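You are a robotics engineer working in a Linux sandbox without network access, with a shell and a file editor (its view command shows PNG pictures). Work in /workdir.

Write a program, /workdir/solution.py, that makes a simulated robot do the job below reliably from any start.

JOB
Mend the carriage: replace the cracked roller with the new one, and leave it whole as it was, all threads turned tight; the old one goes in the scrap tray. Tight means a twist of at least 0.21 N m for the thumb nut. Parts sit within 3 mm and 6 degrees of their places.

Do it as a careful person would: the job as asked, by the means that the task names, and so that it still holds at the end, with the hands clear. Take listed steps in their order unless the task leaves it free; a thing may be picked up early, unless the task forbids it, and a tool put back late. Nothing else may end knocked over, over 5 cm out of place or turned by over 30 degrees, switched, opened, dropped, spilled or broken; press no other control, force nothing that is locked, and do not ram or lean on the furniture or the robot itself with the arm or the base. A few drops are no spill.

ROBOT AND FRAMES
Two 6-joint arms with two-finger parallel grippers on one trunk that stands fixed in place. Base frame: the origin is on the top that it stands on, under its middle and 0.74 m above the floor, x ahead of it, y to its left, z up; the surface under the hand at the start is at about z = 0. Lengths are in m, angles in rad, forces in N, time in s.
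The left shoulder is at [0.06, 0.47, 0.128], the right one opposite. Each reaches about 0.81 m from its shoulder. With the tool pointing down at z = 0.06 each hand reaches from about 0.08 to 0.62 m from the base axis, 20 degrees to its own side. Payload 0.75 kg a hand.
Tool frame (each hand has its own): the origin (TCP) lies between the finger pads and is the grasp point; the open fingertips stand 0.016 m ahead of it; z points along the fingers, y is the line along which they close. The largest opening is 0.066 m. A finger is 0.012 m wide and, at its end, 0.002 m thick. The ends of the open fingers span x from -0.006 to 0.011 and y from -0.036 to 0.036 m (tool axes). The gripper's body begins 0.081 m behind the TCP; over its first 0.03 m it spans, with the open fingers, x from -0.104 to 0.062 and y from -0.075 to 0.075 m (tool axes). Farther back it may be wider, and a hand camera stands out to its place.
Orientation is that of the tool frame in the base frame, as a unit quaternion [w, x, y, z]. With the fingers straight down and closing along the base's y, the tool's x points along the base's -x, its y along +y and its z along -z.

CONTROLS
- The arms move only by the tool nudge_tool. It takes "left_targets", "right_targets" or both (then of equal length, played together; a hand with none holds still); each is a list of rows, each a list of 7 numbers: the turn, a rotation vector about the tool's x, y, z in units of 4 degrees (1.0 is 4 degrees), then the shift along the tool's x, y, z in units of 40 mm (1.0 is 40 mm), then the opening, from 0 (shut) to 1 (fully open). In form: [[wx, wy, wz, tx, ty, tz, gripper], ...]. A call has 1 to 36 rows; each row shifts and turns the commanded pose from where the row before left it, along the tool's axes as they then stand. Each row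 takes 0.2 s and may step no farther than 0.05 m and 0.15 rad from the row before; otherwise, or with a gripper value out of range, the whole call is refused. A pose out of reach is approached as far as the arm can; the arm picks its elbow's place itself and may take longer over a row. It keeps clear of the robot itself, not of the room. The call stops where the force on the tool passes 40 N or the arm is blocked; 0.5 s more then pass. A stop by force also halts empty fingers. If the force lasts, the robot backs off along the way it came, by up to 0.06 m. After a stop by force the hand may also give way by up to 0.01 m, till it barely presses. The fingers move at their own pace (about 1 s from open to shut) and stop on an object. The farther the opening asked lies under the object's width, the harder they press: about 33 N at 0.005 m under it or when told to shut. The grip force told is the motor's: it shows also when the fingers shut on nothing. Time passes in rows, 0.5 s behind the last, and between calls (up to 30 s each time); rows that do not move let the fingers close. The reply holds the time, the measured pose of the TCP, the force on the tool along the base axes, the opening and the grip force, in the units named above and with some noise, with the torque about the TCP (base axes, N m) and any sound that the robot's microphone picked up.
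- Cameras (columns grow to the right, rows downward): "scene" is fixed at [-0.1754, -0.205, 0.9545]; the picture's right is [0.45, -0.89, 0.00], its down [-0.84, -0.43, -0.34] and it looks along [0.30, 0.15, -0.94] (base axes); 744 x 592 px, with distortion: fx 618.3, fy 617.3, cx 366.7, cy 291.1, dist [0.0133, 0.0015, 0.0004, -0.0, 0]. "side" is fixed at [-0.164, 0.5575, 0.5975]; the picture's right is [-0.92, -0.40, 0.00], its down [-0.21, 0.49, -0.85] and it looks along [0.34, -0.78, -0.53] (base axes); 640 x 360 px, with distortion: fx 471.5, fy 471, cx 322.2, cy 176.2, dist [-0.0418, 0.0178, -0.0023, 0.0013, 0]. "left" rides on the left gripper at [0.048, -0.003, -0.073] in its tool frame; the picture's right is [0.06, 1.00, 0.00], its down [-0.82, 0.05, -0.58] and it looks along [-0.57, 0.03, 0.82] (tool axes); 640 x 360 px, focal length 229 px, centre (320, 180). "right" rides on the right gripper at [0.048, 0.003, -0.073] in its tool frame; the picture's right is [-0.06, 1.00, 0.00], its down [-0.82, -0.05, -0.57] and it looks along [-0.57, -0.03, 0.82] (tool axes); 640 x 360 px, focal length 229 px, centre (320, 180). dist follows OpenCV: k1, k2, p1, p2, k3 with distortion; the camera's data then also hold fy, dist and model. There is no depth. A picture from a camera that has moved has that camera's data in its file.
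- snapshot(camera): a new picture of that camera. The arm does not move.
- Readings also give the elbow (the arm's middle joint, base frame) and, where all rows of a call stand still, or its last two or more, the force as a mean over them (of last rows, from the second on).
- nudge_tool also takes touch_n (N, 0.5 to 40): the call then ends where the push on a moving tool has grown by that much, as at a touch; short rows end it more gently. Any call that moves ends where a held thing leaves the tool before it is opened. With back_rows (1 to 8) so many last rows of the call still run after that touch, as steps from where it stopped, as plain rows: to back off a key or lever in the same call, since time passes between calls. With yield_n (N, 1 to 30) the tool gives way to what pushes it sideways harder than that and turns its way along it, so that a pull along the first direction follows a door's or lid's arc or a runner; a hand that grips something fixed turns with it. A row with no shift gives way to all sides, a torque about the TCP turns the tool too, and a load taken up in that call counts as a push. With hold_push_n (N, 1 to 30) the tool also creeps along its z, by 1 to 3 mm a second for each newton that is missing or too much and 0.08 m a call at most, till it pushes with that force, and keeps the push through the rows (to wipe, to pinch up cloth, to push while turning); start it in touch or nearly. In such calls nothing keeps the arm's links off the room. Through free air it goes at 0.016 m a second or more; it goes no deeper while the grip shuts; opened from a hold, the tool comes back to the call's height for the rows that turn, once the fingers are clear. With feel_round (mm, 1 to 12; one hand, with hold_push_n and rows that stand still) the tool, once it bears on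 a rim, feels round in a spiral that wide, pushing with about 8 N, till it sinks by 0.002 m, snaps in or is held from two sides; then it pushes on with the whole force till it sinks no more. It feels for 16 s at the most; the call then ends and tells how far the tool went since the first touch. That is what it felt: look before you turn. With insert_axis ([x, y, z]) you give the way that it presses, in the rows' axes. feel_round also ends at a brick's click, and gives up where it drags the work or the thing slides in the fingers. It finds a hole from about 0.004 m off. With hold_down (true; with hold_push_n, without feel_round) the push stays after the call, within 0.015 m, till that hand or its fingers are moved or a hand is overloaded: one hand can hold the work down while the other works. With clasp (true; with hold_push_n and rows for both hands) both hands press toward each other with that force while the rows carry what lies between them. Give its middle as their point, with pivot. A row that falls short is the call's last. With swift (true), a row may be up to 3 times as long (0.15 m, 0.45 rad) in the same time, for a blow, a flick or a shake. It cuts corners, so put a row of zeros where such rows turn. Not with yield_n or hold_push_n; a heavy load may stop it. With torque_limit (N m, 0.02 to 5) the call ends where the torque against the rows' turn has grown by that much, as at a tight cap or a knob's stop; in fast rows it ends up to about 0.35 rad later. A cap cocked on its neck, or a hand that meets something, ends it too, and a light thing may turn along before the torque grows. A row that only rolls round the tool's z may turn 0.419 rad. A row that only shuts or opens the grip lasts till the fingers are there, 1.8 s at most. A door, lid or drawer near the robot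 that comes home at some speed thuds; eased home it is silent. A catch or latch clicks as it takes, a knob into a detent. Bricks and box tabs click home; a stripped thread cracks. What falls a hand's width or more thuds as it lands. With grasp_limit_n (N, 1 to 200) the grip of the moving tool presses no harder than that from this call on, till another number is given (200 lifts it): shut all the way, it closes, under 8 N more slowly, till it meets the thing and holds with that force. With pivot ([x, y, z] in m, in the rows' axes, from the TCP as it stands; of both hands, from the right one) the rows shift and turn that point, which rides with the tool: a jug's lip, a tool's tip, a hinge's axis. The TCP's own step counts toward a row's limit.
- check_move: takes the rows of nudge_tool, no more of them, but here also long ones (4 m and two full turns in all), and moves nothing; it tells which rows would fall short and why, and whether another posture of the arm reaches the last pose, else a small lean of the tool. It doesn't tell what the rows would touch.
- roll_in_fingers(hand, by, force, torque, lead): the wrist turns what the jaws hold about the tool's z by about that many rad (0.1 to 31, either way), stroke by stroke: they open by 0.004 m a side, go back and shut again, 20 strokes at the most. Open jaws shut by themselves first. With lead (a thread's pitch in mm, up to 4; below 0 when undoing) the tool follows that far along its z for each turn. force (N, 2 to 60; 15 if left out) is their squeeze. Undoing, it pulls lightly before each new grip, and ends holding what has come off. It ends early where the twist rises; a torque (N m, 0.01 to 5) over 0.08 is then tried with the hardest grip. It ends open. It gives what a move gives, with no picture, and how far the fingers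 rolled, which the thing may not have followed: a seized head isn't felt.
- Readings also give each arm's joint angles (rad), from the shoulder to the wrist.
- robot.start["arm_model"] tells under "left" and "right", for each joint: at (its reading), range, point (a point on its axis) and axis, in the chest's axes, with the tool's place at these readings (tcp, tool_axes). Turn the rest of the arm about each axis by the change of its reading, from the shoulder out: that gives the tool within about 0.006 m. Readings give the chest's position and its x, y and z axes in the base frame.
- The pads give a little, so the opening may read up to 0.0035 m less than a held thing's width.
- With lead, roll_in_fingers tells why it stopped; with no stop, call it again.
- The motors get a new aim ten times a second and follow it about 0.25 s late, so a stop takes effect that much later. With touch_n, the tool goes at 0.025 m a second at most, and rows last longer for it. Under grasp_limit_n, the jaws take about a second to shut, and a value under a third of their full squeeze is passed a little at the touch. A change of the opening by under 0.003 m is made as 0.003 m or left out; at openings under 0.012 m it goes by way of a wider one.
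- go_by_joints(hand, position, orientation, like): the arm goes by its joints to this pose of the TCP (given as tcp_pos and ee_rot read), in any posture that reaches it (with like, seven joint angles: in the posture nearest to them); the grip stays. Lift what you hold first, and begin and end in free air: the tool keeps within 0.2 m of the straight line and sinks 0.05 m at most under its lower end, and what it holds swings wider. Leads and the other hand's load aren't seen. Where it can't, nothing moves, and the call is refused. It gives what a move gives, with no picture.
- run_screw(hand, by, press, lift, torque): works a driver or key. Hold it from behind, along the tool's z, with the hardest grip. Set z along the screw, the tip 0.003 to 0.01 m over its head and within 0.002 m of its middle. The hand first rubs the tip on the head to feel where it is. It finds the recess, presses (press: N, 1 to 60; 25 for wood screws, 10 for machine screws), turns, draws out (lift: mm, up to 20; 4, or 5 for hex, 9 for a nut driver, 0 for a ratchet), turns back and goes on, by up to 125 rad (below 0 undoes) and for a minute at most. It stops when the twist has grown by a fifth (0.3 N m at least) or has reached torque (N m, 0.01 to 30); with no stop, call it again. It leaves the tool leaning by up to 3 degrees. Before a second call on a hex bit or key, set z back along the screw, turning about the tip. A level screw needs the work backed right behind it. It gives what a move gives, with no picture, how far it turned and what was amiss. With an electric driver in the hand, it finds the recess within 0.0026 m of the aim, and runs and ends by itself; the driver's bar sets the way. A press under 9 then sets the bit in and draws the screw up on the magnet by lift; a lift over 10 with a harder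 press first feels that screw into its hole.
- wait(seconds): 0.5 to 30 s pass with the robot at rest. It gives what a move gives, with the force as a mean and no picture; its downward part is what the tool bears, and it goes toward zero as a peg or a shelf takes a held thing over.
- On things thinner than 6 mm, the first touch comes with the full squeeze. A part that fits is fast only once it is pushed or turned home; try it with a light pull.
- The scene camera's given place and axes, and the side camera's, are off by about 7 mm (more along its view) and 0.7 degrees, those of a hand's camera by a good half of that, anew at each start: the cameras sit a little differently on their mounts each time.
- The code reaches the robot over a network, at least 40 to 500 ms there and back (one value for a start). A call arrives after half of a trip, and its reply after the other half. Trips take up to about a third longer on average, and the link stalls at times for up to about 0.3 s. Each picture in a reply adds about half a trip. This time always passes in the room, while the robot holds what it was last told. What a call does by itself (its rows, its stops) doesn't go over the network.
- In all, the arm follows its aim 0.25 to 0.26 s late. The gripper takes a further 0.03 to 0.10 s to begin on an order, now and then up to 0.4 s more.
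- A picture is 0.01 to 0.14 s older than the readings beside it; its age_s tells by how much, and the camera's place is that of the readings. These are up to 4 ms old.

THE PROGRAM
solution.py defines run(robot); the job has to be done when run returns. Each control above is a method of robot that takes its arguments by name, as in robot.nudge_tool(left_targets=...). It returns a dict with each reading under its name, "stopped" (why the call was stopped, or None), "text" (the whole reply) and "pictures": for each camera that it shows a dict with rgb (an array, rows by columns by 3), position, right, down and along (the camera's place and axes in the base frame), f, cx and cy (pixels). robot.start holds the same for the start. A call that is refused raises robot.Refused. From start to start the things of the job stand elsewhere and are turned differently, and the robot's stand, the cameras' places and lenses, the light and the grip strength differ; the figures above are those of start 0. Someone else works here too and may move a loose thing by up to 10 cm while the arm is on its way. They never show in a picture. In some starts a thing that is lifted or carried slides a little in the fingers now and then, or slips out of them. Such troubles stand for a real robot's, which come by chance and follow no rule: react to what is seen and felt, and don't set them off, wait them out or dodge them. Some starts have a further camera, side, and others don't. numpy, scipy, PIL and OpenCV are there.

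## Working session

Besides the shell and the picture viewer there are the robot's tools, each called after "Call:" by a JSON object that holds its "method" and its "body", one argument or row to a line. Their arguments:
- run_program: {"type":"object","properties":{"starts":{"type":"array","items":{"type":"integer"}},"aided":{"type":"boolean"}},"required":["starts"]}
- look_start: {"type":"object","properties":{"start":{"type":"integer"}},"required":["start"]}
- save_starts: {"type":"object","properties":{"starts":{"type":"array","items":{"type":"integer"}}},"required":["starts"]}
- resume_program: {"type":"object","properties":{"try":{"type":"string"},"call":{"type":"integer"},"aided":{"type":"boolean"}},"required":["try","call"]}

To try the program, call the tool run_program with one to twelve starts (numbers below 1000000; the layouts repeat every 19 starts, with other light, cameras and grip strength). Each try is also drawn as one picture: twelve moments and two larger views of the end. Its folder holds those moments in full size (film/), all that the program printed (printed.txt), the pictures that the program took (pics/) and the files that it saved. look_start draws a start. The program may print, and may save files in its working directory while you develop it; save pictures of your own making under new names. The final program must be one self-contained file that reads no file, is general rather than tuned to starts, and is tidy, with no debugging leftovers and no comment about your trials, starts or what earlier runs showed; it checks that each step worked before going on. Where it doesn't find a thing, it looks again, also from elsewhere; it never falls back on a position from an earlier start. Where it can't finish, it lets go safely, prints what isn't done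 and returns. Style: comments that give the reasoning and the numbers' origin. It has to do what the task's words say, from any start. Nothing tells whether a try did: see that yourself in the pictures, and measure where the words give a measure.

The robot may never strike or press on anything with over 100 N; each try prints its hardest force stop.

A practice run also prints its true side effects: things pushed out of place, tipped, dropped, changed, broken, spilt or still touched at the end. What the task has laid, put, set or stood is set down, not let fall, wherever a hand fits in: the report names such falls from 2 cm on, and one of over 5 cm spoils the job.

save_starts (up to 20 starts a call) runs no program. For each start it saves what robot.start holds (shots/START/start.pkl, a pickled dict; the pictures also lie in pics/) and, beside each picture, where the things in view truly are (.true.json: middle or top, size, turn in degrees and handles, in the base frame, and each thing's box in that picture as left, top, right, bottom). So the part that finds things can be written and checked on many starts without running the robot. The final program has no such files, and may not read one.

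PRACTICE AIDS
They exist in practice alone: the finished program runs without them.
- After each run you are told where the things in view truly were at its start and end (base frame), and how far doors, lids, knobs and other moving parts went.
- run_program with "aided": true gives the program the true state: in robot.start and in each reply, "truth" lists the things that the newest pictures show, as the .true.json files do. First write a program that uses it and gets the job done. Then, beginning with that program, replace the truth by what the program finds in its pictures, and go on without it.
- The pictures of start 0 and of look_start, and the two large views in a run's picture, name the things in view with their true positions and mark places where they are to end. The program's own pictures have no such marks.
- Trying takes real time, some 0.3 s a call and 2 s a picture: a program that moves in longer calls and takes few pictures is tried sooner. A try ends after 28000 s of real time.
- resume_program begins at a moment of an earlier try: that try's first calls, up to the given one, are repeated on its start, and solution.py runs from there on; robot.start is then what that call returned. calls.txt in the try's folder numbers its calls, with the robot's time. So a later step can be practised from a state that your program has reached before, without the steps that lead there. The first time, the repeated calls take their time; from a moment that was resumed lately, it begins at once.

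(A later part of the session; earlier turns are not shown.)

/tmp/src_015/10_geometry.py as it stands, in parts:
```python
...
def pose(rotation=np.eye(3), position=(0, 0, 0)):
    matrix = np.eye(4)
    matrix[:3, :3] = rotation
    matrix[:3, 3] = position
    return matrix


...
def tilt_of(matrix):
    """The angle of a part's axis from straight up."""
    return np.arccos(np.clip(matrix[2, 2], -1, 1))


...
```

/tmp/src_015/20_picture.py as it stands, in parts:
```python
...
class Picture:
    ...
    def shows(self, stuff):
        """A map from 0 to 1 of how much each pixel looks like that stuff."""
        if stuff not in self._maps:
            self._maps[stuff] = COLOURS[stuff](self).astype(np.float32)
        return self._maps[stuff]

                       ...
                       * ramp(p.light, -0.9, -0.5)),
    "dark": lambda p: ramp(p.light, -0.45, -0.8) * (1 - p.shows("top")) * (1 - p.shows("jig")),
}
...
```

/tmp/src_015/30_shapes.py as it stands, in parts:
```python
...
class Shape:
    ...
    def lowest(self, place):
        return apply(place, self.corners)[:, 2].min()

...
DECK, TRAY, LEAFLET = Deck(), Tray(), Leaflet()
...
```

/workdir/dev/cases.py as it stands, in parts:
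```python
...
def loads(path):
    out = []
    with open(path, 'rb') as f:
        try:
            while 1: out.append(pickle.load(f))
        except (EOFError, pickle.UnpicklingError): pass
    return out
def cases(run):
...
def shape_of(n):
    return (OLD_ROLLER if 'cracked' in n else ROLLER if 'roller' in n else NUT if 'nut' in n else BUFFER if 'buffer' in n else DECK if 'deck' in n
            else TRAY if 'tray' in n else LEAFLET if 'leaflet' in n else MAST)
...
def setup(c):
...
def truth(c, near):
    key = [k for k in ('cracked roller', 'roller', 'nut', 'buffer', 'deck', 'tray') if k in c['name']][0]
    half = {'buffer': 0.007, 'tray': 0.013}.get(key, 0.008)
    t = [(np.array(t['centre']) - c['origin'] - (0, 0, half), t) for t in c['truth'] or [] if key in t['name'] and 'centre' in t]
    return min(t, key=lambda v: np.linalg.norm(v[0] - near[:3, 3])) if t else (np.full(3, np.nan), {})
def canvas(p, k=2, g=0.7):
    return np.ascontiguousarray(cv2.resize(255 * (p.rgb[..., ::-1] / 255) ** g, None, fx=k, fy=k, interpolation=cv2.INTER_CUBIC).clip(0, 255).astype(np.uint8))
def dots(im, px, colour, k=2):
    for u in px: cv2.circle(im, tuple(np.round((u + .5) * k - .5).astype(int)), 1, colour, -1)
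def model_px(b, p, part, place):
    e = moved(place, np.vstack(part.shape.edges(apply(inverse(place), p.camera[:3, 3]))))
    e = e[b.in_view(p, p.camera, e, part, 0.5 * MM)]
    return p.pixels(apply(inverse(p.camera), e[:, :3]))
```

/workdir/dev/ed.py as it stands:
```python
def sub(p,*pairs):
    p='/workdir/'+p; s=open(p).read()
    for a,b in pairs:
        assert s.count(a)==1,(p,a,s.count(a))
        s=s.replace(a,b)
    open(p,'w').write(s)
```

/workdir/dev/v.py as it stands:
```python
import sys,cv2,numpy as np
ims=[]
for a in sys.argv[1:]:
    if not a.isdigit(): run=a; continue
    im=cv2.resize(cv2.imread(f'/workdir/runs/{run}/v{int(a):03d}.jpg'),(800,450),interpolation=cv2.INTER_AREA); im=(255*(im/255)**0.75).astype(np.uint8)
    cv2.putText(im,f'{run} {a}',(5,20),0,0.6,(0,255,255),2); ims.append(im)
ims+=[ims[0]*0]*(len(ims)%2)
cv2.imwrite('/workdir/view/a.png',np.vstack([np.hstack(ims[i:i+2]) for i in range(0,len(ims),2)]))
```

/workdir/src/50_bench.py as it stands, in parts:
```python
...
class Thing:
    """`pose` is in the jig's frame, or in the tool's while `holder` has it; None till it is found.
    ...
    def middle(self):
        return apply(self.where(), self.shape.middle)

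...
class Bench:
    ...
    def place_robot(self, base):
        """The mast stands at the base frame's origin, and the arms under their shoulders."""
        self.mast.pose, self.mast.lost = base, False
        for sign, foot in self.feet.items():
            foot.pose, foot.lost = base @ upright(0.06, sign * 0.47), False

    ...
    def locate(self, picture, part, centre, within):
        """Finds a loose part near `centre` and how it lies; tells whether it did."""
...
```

```bash
cd /workdir; grep -n -B12 -A10 "meet the robot" runs/018_start107/log.txt | cut -c1-210; echo; grep -n -B8 -A12 "found no grip" runs/018_start120/log.txt | cut -c1-230
```

```text
200-[266 535s]     look right [  42.9 -236.6   51.5] tilt [-1.   0.2] yaw 14.6 | no 30 0.94 innov 0.00 [0. 0. 0.] chassis [-0.  -0.2] -0.03
201-[266 535s]       held cracked roller [  43.1 -236.6   34.3] tilt [0.1 0.4] yaw -75.5 hand [ 0.1  0.1 17.1] [1.2 0.1]  shares [1.] true [  44. -236.   34.] tilt 1 yaw -75.0
202-[268 540s]     move [  42.5 -236.6   22.3] tilt [-1.2 -0.3] yaw 14.8 off [-0.3 -0.5  1.1] F [-0.4 -0.4  8.4]
203-[271 543s]     look right [  41.9 -235.5   51.8] tilt [-1.  -0.7] yaw 15.0 | no 33 0.87 innov 0.00 [0. 0. 0.] chassis [-0.  -0.3] -0.04
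204-[271 543s] PUT_BACK right new roller
205-[271 543s]     best grip right [-89. -95.  19.] tilt [-0. -0.] yaw -45.0 4.2
206-[271 543s] TAKE right new roller
207-[271 543s]     best grip right [-89. -95.  19.] tilt [-0. -0.] yaw -45.0 4.2
208-[274 552s]     look right [-89.8 -94.2  59.2] tilt [ 0. -0.] yaw -44.7 | ok 76 0.83 innov 0.10 [ 0.4 -0.9 -0.2] chassis [-0.9  0. ] -0.14
209-[274 552s]     spot new roller [-166. -122.    0.] tilt [0. 0.] yaw -0.0 1.42 
210-[274 552s]       locate new roller True [-163.  -118.8    0.1] tilt [-0.2 -0.1] yaw -0.2 T 0 shares [0.13 0.13 0.13 0.12 0.06 0.03 0.04 1.  ] true [-162. -118.    0.] tilt 0 yaw 156.0
211-[274 552s]     best grip right [-163.1 -118.8   19.1] tilt [-0.2 -0.1] yaw -105.2 4.4
212:[276 564s]    ! nudge_tool {} -> None {'right hand out of reach, approached as far as the arm can': "row 2 (row 2: the arm would meet the robot's body; short by 0.002 m and 0.087 rad)"}
213-the right arm was stopped: right hand out of reach, approached as far as the arm can; trying again
214-[278 568s]     best grip right [-163.1 -118.8   19.1] tilt [-0.2 -0.1] yaw -120.2 4.4
215-[278 568s]     best grip left None -1000.0
216-[278 568s] TAKE right new roller
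217-[278 568s]     best grip right [-163.1 -118.8   19.1] tilt [-0.2 -0.1] yaw -120.2 4.4
218-[281 577s]     look right [-164.1 -118.4   58.8] tilt [-0.2 -0.3] yaw -119.8 | no 0 0.00 innov 0.00 [0. 0. 0.] chassis [0. 0.] 0.00
219-[281 577s]     spot new roller [-164.  -121.8    0. ] tilt [0. 0.] yaw -0.0 1.42 
220-[281 577s]       locate new roller True [-162.  -118.7    0. ] tilt [-0.1 -0.1] yaw 0.3 T 0 shares [0.97] true [-162. -118.    0.] tilt 0 yaw 156.0
221-[281 577s]     best grip right [-162.1 -118.7   19. ] tilt [-0.1 -0.1] yaw -119.7 4.4
222-[283 581s]     settle True in 1 off [ 0.4  0.  -1. ] tilt [-0.6 -0.1]

275-[342 616s]     look right [-82.2 -89.   66.5] tilt [26.1 10.7] yaw -161.9 | no 0 0.00 innov 0.00 [0. 0. 0.] chassis [0. 0.] 0.00
276-[342 616s]     spot right buffer [-225.5  -88.     0. ] tilt [0. 0.] yaw -0.0 0.78 
277-[342 616s]       locate right buffer True [-175.8  -93.4   20.1] tilt [-21.   -6.9] yaw -168.7 T 23 shares [0.   0.   0.   0.   0.   0.   0.   0.   0.25 0.86 0.85 0.57 0.49 0.51 0.46 0.31] true [ 0. 70. 43.] tilt 0 yaw 1.0
278-[342 616s]     best grip right [-184.4  -95.9   36.8] tilt [-28.9  -8.2] yaw -168.7 5.2
279-[345 622s]     look right [-203.9 -101.7   71.1] tilt [-28.8  -8.1] yaw -168.6 | no 0 0.00 innov 0.00 [0. 0. 0.] chassis [0. 0.] 0.00
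280-[345 622s]     spot right buffer [-103.3  -71.1    0. ] tilt [0. 0.] yaw -0.0 0.65 
281-[345 622s]       locate right buffer True [-133.5  -91.    41. ] tilt [47.4 15.7] yaw 21.8 T 61 shares [0.05 0.62 0.16 0.81 0.48 0.49 0.2  0.75 0.19 0.94 0.19 0.62 0.17 0.69 0.16 0.61] true [ 0. 70. 43.] tilt 0 yaw 1.0
282-[345 622s]     best grip right [-119.8  -87.    53.2] tilt [37.6 10.1] yaw -158.2 12.9
283:the right hand found no grip on the right buffer; trying again
284-[347 627s] SEARCH right buffer
285-[351 638s]     look right [-134.9  -93.3  130. ] tilt [0.4 0.4] yaw 45.2 | ok 175 0.85 innov 0.16 [0.3 0.4 0.3] chassis [0.1 0.1] -0.11
286-[351 638s]     spot right buffer [ -96.4 -151.9    0. ] tilt [0. 0.] yaw -0.0 0.61 
287-[351 638s]     spot right buffer [-12.4  48.1   0. ] tilt [0. 0.] yaw -0.0 0.60 
288-[351 638s]     spot right buffer [-192.4  -71.9    0. ] tilt [0. 0.] yaw -0.0 0.60 
289-[351 638s]       locate right buffer False [-133.5  -91.    41. ] tilt [47.4 15.7] yaw 21.8 T 0 shares [0.01 0.03 0.06 0.02 0.01 0.01 0.08 0.06 0.09 0.43 0.55 0.48 0.42 0.41 0.31 0.54] true [ 0. 70. 43.] tilt 0 yaw 1.0
290-[354 646s]     spot right buffer [ -26.9 -314.9    0. ] tilt [0. 0.] yaw -0.0 0.37 true [ -28. -315.    0.] tilt 0 yaw 0.0
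291-[357 652s]     look right [ -28.6 -314.8  130.5] tilt [-0.1 -0.5] yaw 90.3 | ok 239 0.85 innov 0.56 [-0.1  1.1 -1.1] chassis [ 0.5 -0. ] 0.07
292-[357 652s]     spot right buffer [ -27.8 -315.8    0. ] tilt [0. 0.] yaw -0.0 1.49 
293-[357 652s]       locate right buffer True [ -27.5 -316.6    0. ] tilt [-0. -0.] yaw 0.0 T 0 shares [0.22 0.21 0.41 0.29 0.51 0.49 0.51 0.5  1.  ] true [ -28. -315.    0.] tilt 0 yaw 0.0
294-[357 652s]     best grip left None -1000.0
295-[357 652s]     best grip left None -1000.0
```

```bash
cd /workdir; grep -n "right buffer" runs/018_start120/log.txt | head -30 | cut -c1-200; sed -n 262,275p runs/018_start120/log.txt | cut -c1-230; python3 dev/v.py 018_start120 $(grep -B1 "locate right buffer" runs/018_start120/log.txt | grep -o "^\[[0-9]*" | tr -d '[' | uniq | head -6)
```

```text
79:[100 202s] PUT_ASIDE right right buffer
80:[100 202s] TAKE right right buffer
82:[103 206s]       on post right buffer [  0.4 -69.3  41.8] tilt [-0.1 -0.2] yaw -0.0 n 39 0.83 true [  1. -70.  43.] tilt 0 yaw 0.0
87:[110 216s]       held right buffer [  0.4 -70.   71.4] tilt [-0.2  0. ] yaw -0.0 hand [-0.  -0.  19.1] [ 0.5 -0.3]  shares [0.91] true [  1. -70.  72.] tilt 0 yaw 1.0
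90:[113 223s]       held right buffer [ -51.2 -236.    34.5] tilt [ 0.3 -0.1] yaw 0.4 hand [ 0.1 -0.1 18.8] [ 0.3 -0. ]  shares [0.83] true [ -51. -236.   36.] tilt 0 yaw 1.0
261:[331 587s] PUT_BACK right right buffer
263:[331 587s] TAKE right right buffer
265:[336 600s]     spot right buffer [-105.3 -148.7    0. ] tilt [0. 0.] yaw -0.0 0.88 
266:[336 600s]     spot right buffer [-109.3 -128.7    0. ] tilt [0. 0.] yaw -0.0 0.49 
267:[336 600s]     spot right buffer [-111.3 -166.7    0. ] tilt [0. 0.] yaw -0.0 0.38 
268:[336 600s]       locate right buffer True [-102.7 -176.3   12.4] tilt [-12.4  35.7] yaw 141.9 T 41 shares [0.36 0.59 0.31 0.32 0.34 0.53 0.19 0.53 0.4  0.54 0.3  0.3  0.21 0.29 0.13 0.1 ] true [ -
271:[339 606s]     spot right buffer [-145.1 -164.8    0. ] tilt [0. 0.] yaw -0.0 0.57 
272:[339 606s]     spot right buffer [-115.1  -98.8    0. ] tilt [0. 0.] yaw -0.0 0.47 
273:[339 606s]       locate right buffer True [-113.  -101.2   18.2] tilt [52.3 17.5] yaw 17.8 T 74 shares [0.14 0.53 0.29 0.5  0.1  0.29 0.23 0.48 0.18 0.2  0.27 0.53 0.22 0.17 0.17 0.14] true [ 0. 7
276:[342 616s]     spot right buffer [-225.5  -88.     0. ] tilt [0. 0.] yaw -0.0 0.78 
277:[342 616s]       locate right buffer True [-175.8  -93.4   20.1] tilt [-21.   -6.9] yaw -168.7 T 23 shares [0.   0.   0.   0.   0.   0.   0.   0.   0.25 0.86 0.85 0.57 0.49 0.51 0.46 0.31] true [ 
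280:[345 622s]     spot right buffer [-103.3  -71.1    0. ] tilt [0. 0.] yaw -0.0 0.65 
281:[345 622s]       locate right buffer True [-133.5  -91.    41. ] tilt [47.4 15.7] yaw 21.8 T 61 shares [0.05 0.62 0.16 0.81 0.48 0.49 0.2  0.75 0.19 0.94 0.19 0.62 0.17 0.69 0.16 0.61] true [ 0. 7
283:the right hand found no grip on the right buffer; trying again
284:[347 627s] SEARCH right buffer
286:[351 638s]     spot right buffer [ -96.4 -151.9    0. ] tilt [0. 0.] yaw -0.0 0.61 
287:[351 638s]     spot right buffer [-12.4  48.1   0. ] tilt [0. 0.] yaw -0.0 0.60 
288:[351 638s]     spot right buffer [-192.4  -71.9    0. ] tilt [0. 0.] yaw -0.0 0.60 
289:[351 638s]       locate right buffer False [-133.5  -91.    41. ] tilt [47.4 15.7] yaw 21.8 T 0 shares [0.01 0.03 0.06 0.02 0.01 0.01 0.08 0.06 0.09 0.43 0.55 0.48 0.42 0.41 0.31 0.54] true [ 0. 7
290:[354 646s]     spot right buffer [ -26.9 -314.9    0. ] tilt [0. 0.] yaw -0.0 0.37 true [ -28. -315.    0.] tilt 0 yaw 0.0
292:[357 652s]     spot right buffer [ -27.8 -315.8    0. ] tilt [0. 0.] yaw -0.0 1.49 
293:[357 652s]       locate right buffer True [ -27.5 -316.6    0. ] tilt [-0. -0.] yaw 0.0 T 0 shares [0.22 0.21 0.41 0.29 0.51 0.49 0.51 0.5  1.  ] true [ -28. -315.    0.] tilt 0 yaw 0.0
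296:[357 652s] TAKE right right buffer
298:[360 658s]     spot right buffer [ -26.4 -315.5    0. ] tilt [0. 0.] yaw -0.0 1.53 
299:[360 658s]       locate right buffer True [ -27.9 -316.7    0.1] tilt [-0.1 -0.3] yaw -0.1 T 0 shares [1.] true [ -28. -315.    0.] tilt 0 yaw 0.0
[331 587s]     best grip left None -1000.0
[331 587s] TAKE right right buffer
[336 600s]     look right [ -51.5 -234.1   59.8] tilt [-0.1 -0. ] yaw 90.9 | ok 187 0.83 innov 0.14 [ 0.2 -0.1 -0.4] chassis [ 0.6 -0.3] -0.02
[336 600s]     spot right buffer [-105.3 -148.7    0. ] tilt [0. 0.] yaw -0.0 0.88 
[336 600s]     spot right buffer [-109.3 -128.7    0. ] tilt [0. 0.] yaw -0.0 0.49 
[336 600s]     spot right buffer [-111.3 -166.7    0. ] tilt [0. 0.] yaw -0.0 0.38 
[336 600s]       locate right buffer True [-102.7 -176.3   12.4] tilt [-12.4  35.7] yaw 141.9 T 41 shares [0.36 0.59 0.31 0.32 0.34 0.53 0.19 0.53 0.4  0.54 0.3  0.3  0.21 0.29 0.13 0.1 ] true [ -34. -297.    0.] tilt 0 yaw 0.0
[336 600s]     best grip right [-106.5 -165.9   27.8] tilt [-10.6  28.7] yaw 105.8 1.2
[339 606s]     look right [-115.2 -145.3   63.2] tilt [-10.6  28.5] yaw 106.1 | no 13 0.81 innov 0.00 [0. 0. 0.] chassis [0. 0.] 0.00
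[339 606s]     spot right buffer [-145.1 -164.8    0. ] tilt [0. 0.] yaw -0.0 0.57 
[339 606s]     spot right buffer [-115.1  -98.8    0. ] tilt [0. 0.] yaw -0.0 0.47 
[339 606s]       locate right buffer True [-113.  -101.2   18.2] tilt [52.3 17.5] yaw 17.8 T 74 shares [0.14 0.53 0.29 0.5  0.1  0.29 0.23 0.48 0.18 0.2  0.27 0.53 0.22 0.17 0.17 0.14] true [ 0. 70. 43.] tilt 0 yaw 1.0
[339 606s]     best grip right [-101.1  -96.9   30.5] tilt [26.2 10.5] yaw -162.2 0.2
[342 616s]     look right [-82.2 -89.   66.5] tilt [26.1 10.7] yaw -161.9 | no 0 0.00 innov 0.00 [0. 0. 0.] chassis [0. 0.] 0.00
```

View /workdir/view/a.png

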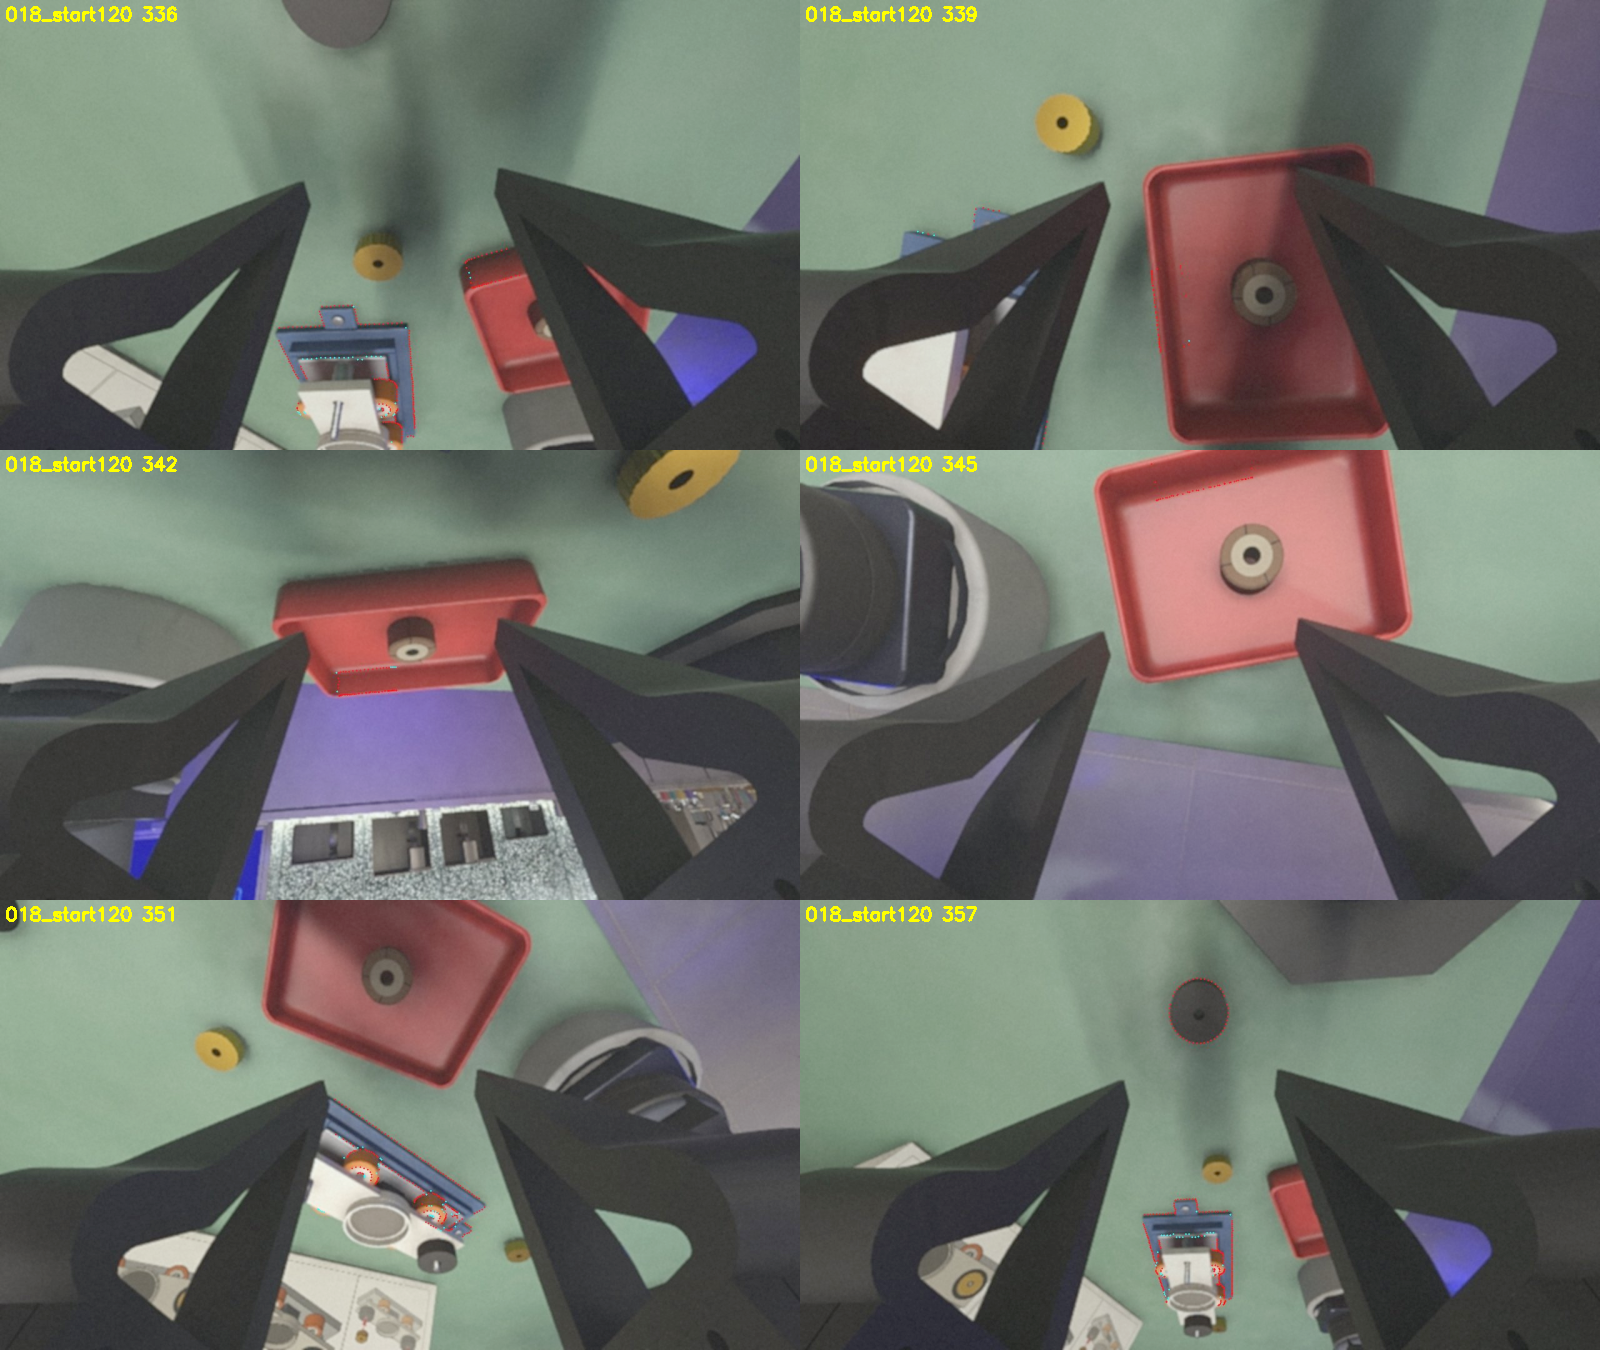

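```bash
cd /workdir; cat dev/evalc.py dev/cases.py
```

```text
"""Re-runs locate / measure_load on stored cases and prints those that differ from the truth."""
import sys; sys.path.insert(0,'/workdir/dev')
from cases import *
import time
for kind in sys.argv[1:]:
    K=pickle.load(open(f'/tmp/{kind}cases.pkl','rb')); bad=0; errs=[]; t0=time.time()
    for c in K:
        b,part,p=setup(c); p0,t=c['true']
        if c['held']: b.measure_load(p,part); ok=True
        elif len(c['args'])==1: continue
        else: ok=b.locate(p,part,*c['args'])
        mid=p0+part.shape.middle; vis=p.covers(p.pixels(apply(inverse(p.camera),mid)),10) and sample(p.hidden,p.pixels(apply(inverse(p.camera),mid[None])))[0]<0.5
        if not ok:
            if vis: print(kind,c['run'][9:],c['n'],'NOT FOUND',t['tilt'],mid*1000); bad+=1
            continue
        e=(part.middle()-mid)*1000; tl=np.degrees(tilt_of(part.where())); tt=t['tilt']
        if not part.shape.boss: tl,tt=min(tl,180-tl),min(tt,180-tt)
        if c['held']: errs.append(np.r_[e,abs(tl-tt)])
        if abs(tl-tt)>6 or np.linalg.norm(e)>(3 if c['held'] else 6):
            print(kind,c['run'][9:],c['n'],'held' if c['held'] else 'loose',f'tilt {tl:.0f}/{tt}',e,f'd {np.linalg.norm(p.camera[:3,3]-mid)*1000:.0f}',mid*1000,'' if vis else 'unseen'); bad+=1
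    errs=np.array(errs); print(kind,'bad',bad,'of',len(K),'held err med',np.median(errs,0),'p90',np.percentile(abs(errs),90,axis=0),f'{time.time()-t0:.0f}s')
"""Offline re-runs of the fits on the cases of a run."""
import sys, os, pickle, subprocess
subprocess.run('cat /workdir/src/[1-5]*.py > /tmp/core.$$; mv /tmp/core.$$ /tmp/core.py', shell=True)
sys.path.insert(0, '/tmp')
from core import *
np.set_printoptions(suppress=True, precision=1, linewidth=200)
def loads(path):
    out = []
    with open(path, 'rb') as f:
        try:
            while 1: out.append(pickle.load(f))
        except (EOFError, pickle.UnpicklingError): pass
    return out
def cases(run):
    cache = f'/workdir/runs/{run}/cases_full.pkl'
    if os.path.exists(cache): return pickle.load(open(cache, 'rb'))
    R = loads(f'/workdir/runs/{run}/replies.pkl'); C = loads(f'/workdir/runs/{run}/cases.pkl')
    deck = [t for t in R[0][2].get('truth', []) if t['name'] == 'cup deck']
    for c in C:
        c['data'] = list(R[c['n']][2]['pictures'].values())[0]; c['origin'] = np.r_[deck[0]['centre'][:2], 0] if deck else None; c['run'] = run
    pickle.dump(C, open(cache, 'wb'))
    return C
def shape_of(n):
    return (OLD_ROLLER if 'cracked' in n else ROLLER if 'roller' in n else NUT if 'nut' in n else BUFFER if 'buffer' in n else DECK if 'deck' in n
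            else TRAY if 'tray' in n else LEAFLET if 'leaflet' in n else MAST)
class Holder: pass
def setup(c):
    b = Bench(None)
    named = {p.name: p for p in b.parts if p.name != 'roller'}
    part = named.get(c['name']) or (b.tray if 'tray' in c['name'] else Thing(c['name'], shape_of(c['name'])))
    others = [Thing(n, shape_of(n), T) for n, T in c['others']]
    b.parts = [o for o in others if o.shape not in (TRAY, LEAFLET, MAST)] + [part] * (part is not b.tray)
    for o in others:
        for own in (b.tray, b.leaflet, b.mast):
            if own.name == o.name: own.pose, own.lost = o.pose, False
    for o in b.parts:
        if o.name == 'deck': b.deck = o
    p = Picture(c['data']); p.camera = c['camera']; p.hidden = finger_shadow(p, inverse(c['camera']) @ c['tool'], c['opening'])
    if c['held']:
        part.holder = Holder(); part.holder.tool = c['tool']; part.pose = inverse(c['tool']) @ c['guess']
    else: part.pose = c['guess']
    part.lost = part.pose is None
    return b, part, p
def truth(c, near):
    key = [k for k in ('cracked roller', 'roller', 'nut', 'buffer', 'deck', 'tray') if k in c['name']][0]
    half = {'buffer': 0.007, 'tray': 0.013}.get(key, 0.008)
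    t = [(np.array(t['centre']) - c['origin'] - (0, 0, half), t) for t in c['truth'] or [] if key in t['name'] and 'centre' in t]
    return min(t, key=lambda v: np.linalg.norm(v[0] - near[:3, 3])) if t else (np.full(3, np.nan), {})
def canvas(p, k=2, g=0.7):
    return np.ascontiguousarray(cv2.resize(255 * (p.rgb[..., ::-1] / 255) ** g, None, fx=k, fy=k, interpolation=cv2.INTER_CUBIC).clip(0, 255).astype(np.uint8))
def dots(im, px, colour, k=2):
    for u in px: cv2.circle(im, tuple(np.round((u + .5) * k - .5).astype(int)), 1, colour, -1)
def model_px(b, p, part, place):
    e = moved(place, np.vstack(part.shape.edges(apply(inverse(place), p.camera[:3, 3]))))
    e = e[b.in_view(p, p.camera, e, part, 0.5 * MM)]
    return p.pixels(apply(inverse(p.camera), e[:, :3]))
```

```bash
cd /workdir; cat > dev/phantom.py <<'EOF'
"""Looks for parts that aren't there, in stored pictures."""
import sys; sys.path.insert(0,'/workdir/dev')
from cases import *
import time
N={}
for run in sys.argv[2:]:
    R=loads(f'/workdir/runs/{run}/replies.pkl'); C=loads(f'/workdir/runs/{run}/cases.pkl')
    origin=np.r_[[t for t in R[0][2]['truth'] if t['name']=='cup deck'][0]['centre'][:2],0]
    for c in C:
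        if c['held'] or len(c['args'])!=2 or 'tray' in c['name']: continue
        c['data']=list(R[c['n']][2]['pictures'].values())[0]; c['origin']=origin
        b,part,p=setup(c); b.place_robot(b.mast.pose)
        if not b.locate(p,part,*c['args']): continue
        if np.linalg.norm(truth(c,part.pose)[0]-part.pose[:3,3])>0.02: part.lost=True
        centre=c['tool'][:2,3]
        for name in sys.argv[1].split(','):
            ph=Thing(name,shape_of(name)); 
            if ph.shape is DECK: continue
            ok=b.locate(p,ph,centre,0.2); N[name]=N.get(name,np.zeros(2,int))+(1,ok)
            if ok:
                print(run,c['n'],name,ph.middle()*1000,f'tilt {np.degrees(tilt_of(ph.pose)):.0f} low {ph.shape.lowest(ph.pose)*1000:.0f}',flush=True)
                im=canvas(p,1); dots(im,model_px(b,p,ph,ph.pose),(0,255,255),1); cv2.putText(im,f'{run} {c["n"]} {name}',(5,20),0,.6,(0,255,255),2); cv2.imwrite(f'/tmp/ph/{run}_{c["n"]}_{name}.jpg',im)
print(N)
EOF
python3 - <<'EOF'
import sys; sys.path.insert(0,'dev')
from ed import sub
sub('src/20_picture.py',('''(1 - p.shows("top")) * (1 - p.shows("jig")),''','''(1 - p.shows("top")) * (1 - p.shows("jig")) * (1 - p.shows("tray")),'''))
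EOF
mkdir -p /tmp/ph; rm -f /tmp/ph/*; export OMP_NUM_THREADS=1; time (timeout 560 python3 dev/phantom.py buffer,nut,roller,"cracked roller" 018_start120 018_start107 018_start119 018_start39 > /tmp/p1.txt 2>&1 & timeout 560 python3 dev/phantom.py buffer,nut,roller,"cracked roller" 018_start131 018_start116 018_start126 018_start137 > /tmp/p2.txt 2>&1; wait); cat /tmp/p1.txt /tmp/p2.txt
```

```text
018_start120 26 buffer [-32.5 -59.5  43.9] tilt 70 low 24
018_start120 273 cracked roller [24.  39.1 26.9] tilt 0 low 19
018_start120 299 buffer [ 3.5 87.6 28.1] tilt 28 low 13
018_start120 299 cracked roller [20.2 62.4 15.4] tilt 37 low 0
018_start120 351 buffer [-52.3 -22.4  56.1] tilt 51 low 37
018_start120 351 cracked roller [-24.3 -39.3  24.9] tilt 12 low 14
018_start120 360 nut [ -35.5 -176.     8. ] tilt 0 low -0
018_start120 379 buffer [ -4.3 -73.8  17.4] tilt 39 low 0
018_start120 456 buffer [ 0.3 72.5 17.2] tilt 38 low 0
018_start120 456 cracked roller [16.9 69.4 15.6] tilt 39 low 0
018_start107 281 buffer [-323.  -211.9   15.3] tilt 29 low 0
018_start107 281 cracked roller [-161.5 -117.     9.9] tilt 8 low 0
018_start107 335 buffer [-2.8 70.8 16.6] tilt 35 low 0
018_start107 335 cracked roller [-47.7 110.6  56.3] tilt 47 low 40
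018_start107 364 buffer [ -2.6 -71.8  16.7] tilt 36 low 0
018_start107 364 cracked roller [  1.6 -68.3  15.3] tilt 36 low 0
018_start107 396 cracked roller [-33.4 -98.3  50.1] tilt 55 low 33
018_start107 509 buffer [ 1.1 71.7 16.9] tilt 37 low 0
018_start107 509 cracked roller [19.4 68.  15.6] tilt 39 low 0
018_start119 102 buffer [  9.3 -85.3  32.4] tilt 55 low 13
018_start119 125 buffer [ -11.9 -111.6   69. ] tilt 55 low 50
018_start119 128 roller [ -17.2 -255.8    8.1] tilt 0 low 0
018_start119 128 cracked roller [ -17.  -255.7    8.2] tilt 1 low 0
018_start119 143 buffer [ -1.5 -83.8  29.6] tilt 54 low 10
018_start119 346 cracked roller [23.  37.3 28.5] tilt 1 low 20
018_start119 377 nut [-23.1 185.    8. ] tilt 0 low -0
018_start119 411 cracked roller [ 20.8 -78.9  25.3] tilt 31 low 11
018_start119 457 buffer [  9.1 -85.   31.3] tilt 55 low 12
018_start119 552 buffer [-0.6 72.5 17. ] tilt 38 low 0
018_start119 552 cracked roller [-5.4 69.6 15.6] tilt 38 low 0
018_start39 245 buffer [-7.7 -0.8 14.9] tilt 28 low 0
018_start39 245 cracked roller [  62.  -157.6    8.2] tilt 1 low 0
018_start39 343 buffer [ 3.9 87.3 27.6] tilt 28 low 13
018_start39 343 cracked roller [20.  63.9 15.2] tilt 35 low 0
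018_start39 400 buffer [ -2.5 -78.6  21.8] tilt 32 low 6
018_start39 400 cracked roller [-18.7 -65.2  15.2] tilt 36 low -0
018_start39 433 cracked roller [ 21.  -69.   15.9] tilt 41 low 0
018_start39 517 buffer [ 0.4 74.  17.6] tilt 41 low 0
018_start39 517 cracked roller [-4.6 69.8 15.4] tilt 38 low 0
018_start39 534 buffer [ 32.8 -48.9  19.1] tilt 88 low 0
{'buffer': array([64, 19]), 'nut': array([64,  2]), 'roller': array([64,  1]), 'cracked roller': array([64, 18])}
018_start131 296 nut [-26.  170.1   8. ] tilt 0 low -0
018_start131 296 cracked roller [24.7 41.2 25.6] tilt 0 low 18
018_start131 340 buffer [ 1.2 81.3 23.7] tilt 31 low 8
018_start131 340 cracked roller [ 8.8 85.4 27. ] tilt 28 low 13
018_start131 388 buffer [ 13.3 -73.3  17.8] tilt 42 low 0
018_start131 499 buffer [-1.  73.3 17.6] tilt 42 low 0
018_start116 249 cracked roller [ -56.  -147.8    8. ] tilt 0 low 0
018_start116 303 cracked roller [24.1 39.8 27.2] tilt 2 low 19
018_start116 329 buffer [-32.1  27.1  24. ] tilt 89 low 5
018_start116 332 buffer [ 3.7 87.  27.7] tilt 30 low 12
018_start116 332 cracked roller [-21.   64.7  15.4] tilt 38 low -0
018_start116 357 buffer [  5.9 -74.8  18.1] tilt 43 low 0
018_start116 417 buffer [ -3.2 -87.7  28.8] tilt 37 low 12
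018_start116 530 buffer [ 0.1 74.  17.8] tilt 42 low 0
018_start126 295 cracked roller [-24.5  39.2  26.3] tilt 0 low 18
018_start126 352 buffer [ -2.8 -71.1  16.8] tilt 36 low 0
018_start126 515 buffer [ 0.7 72.8 17.3] tilt 40 low 0
018_start137 237 buffer [ 41.4 -35.3  31. ] tilt 46 low 13
018_start137 237 cracked roller [ 24.7 -39.7  26.9] tilt 1 low 19
018_start137 278 nut [ -24.3 -173.9    8. ] tilt 0 low -0
018_start137 281 buffer [-126.7  183.    44. ] tilt 2 low 36
018_start137 303 nut [ -24.2 -173.5    8. ] tilt 0 low -0
018_start137 306 buffer [ 2.7 75.8 20.4] tilt 31 low 5
018_start137 330 buffer [ -3.9 -86.9  27.5] tilt 30 low 12
018_start137 330 cracked roller [-19.1 -64.6  15.9] tilt 42 low 0
018_start137 357 buffer [-15.4 -74.2  17.8] tilt 42 low 0
018_start137 433 buffer [-0.5 73.3 17.4] tilt 39 low 0
018_start137 433 cracked roller [-5.3 70.3 15.8] tilt 40 low 0
018_start137 453 buffer [25.7 -7.7 19.5] tilt 84 low 0
{'buffer': array([52, 17]), 'nut': array([52,  3]), 'roller': array([52,  0]), 'cracked roller': array([52,  9])}
real	2m41.518s
user	4m29.962s
sys	0m1.467s
```

```bash
cd /workdir; ls -la /tmp/*cases.pkl; cat dev/collect.py; python3 - <<'EOF'
import cv2,glob,numpy as np
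F=sorted(glob.glob('/tmp/ph/*.jpg')); sel=[f for f in F if any(k in f for k in ('120_26_b','120_299_b','120_299_c','120_351_b','120_379_b','107_281_b','119_125_b','39_245_b','137_281_b','137_278_n','116_329_b','107_335_c'))]
a=[cv2.imread(f) for f in sel]; a+=[a[0]*0]*(-len(a)%3)
cv2.imwrite('view/a.png',np.vstack([np.hstack(a[i:i+3]) for i in range(0,len(a),3)]))
EOF
```

```text
-rw-r--r-- 1 agent agent 133780799 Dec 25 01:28 /tmp/buffercases.pkl
-rw-r--r-- 1 agent agent 102436381 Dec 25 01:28 /tmp/deckcases.pkl
-rw-r--r-- 1 agent agent 112882899 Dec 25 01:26 /tmp/nutcases.pkl
-rw-r--r-- 1 agent agent  89176238 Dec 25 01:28 /tmp/rollercases.pkl
"""Replays a run with that run's own solution and keeps every part measurement for offline work."""
import sys, os, pickle, importlib.util, io, contextlib, numpy as np
for run in sys.argv[1:]:
    d=f'/workdir/runs/{run}'
    spec=importlib.util.spec_from_file_location('sol',d+'/solution.py'); S=importlib.util.module_from_spec(spec); spec.loader.exec_module(S)
    os.makedirs('/tmp/replay',exist_ok=True); os.chdir('/tmp/replay'); S.draw=lambda *a:None
    out=[]; f=S.Bench.measure
    def m(self,arm,picture,part,guess,*a,**k):
        r=f(self,arm,picture,part,guess,*a,**k)
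        out.append(dict(n=S.SPY.n,name=part.name,held=part.holder is not None,guess=guess,pose=r.pose,camera=arm.camera,tool=arm.tool,opening=arm.opening,data=S.SPY.old[S.SPY.n][2]['pictures'][arm.side],true=S.true_of(part.name,r.pose),
            others=[(p.name,p.where()) for p in self.parts if p is not part and p.pose is not None]))
        return r
    S.Bench.measure=m; S.REPLAY=(d+'/replies.pkl',10**6)
    with contextlib.redirect_stdout(io.StringIO()):
        try: S.run(None)
        except SystemExit: pass
    pickle.dump(out,open(d+'/measures.pkl','wb')); print(run,len(out))
```

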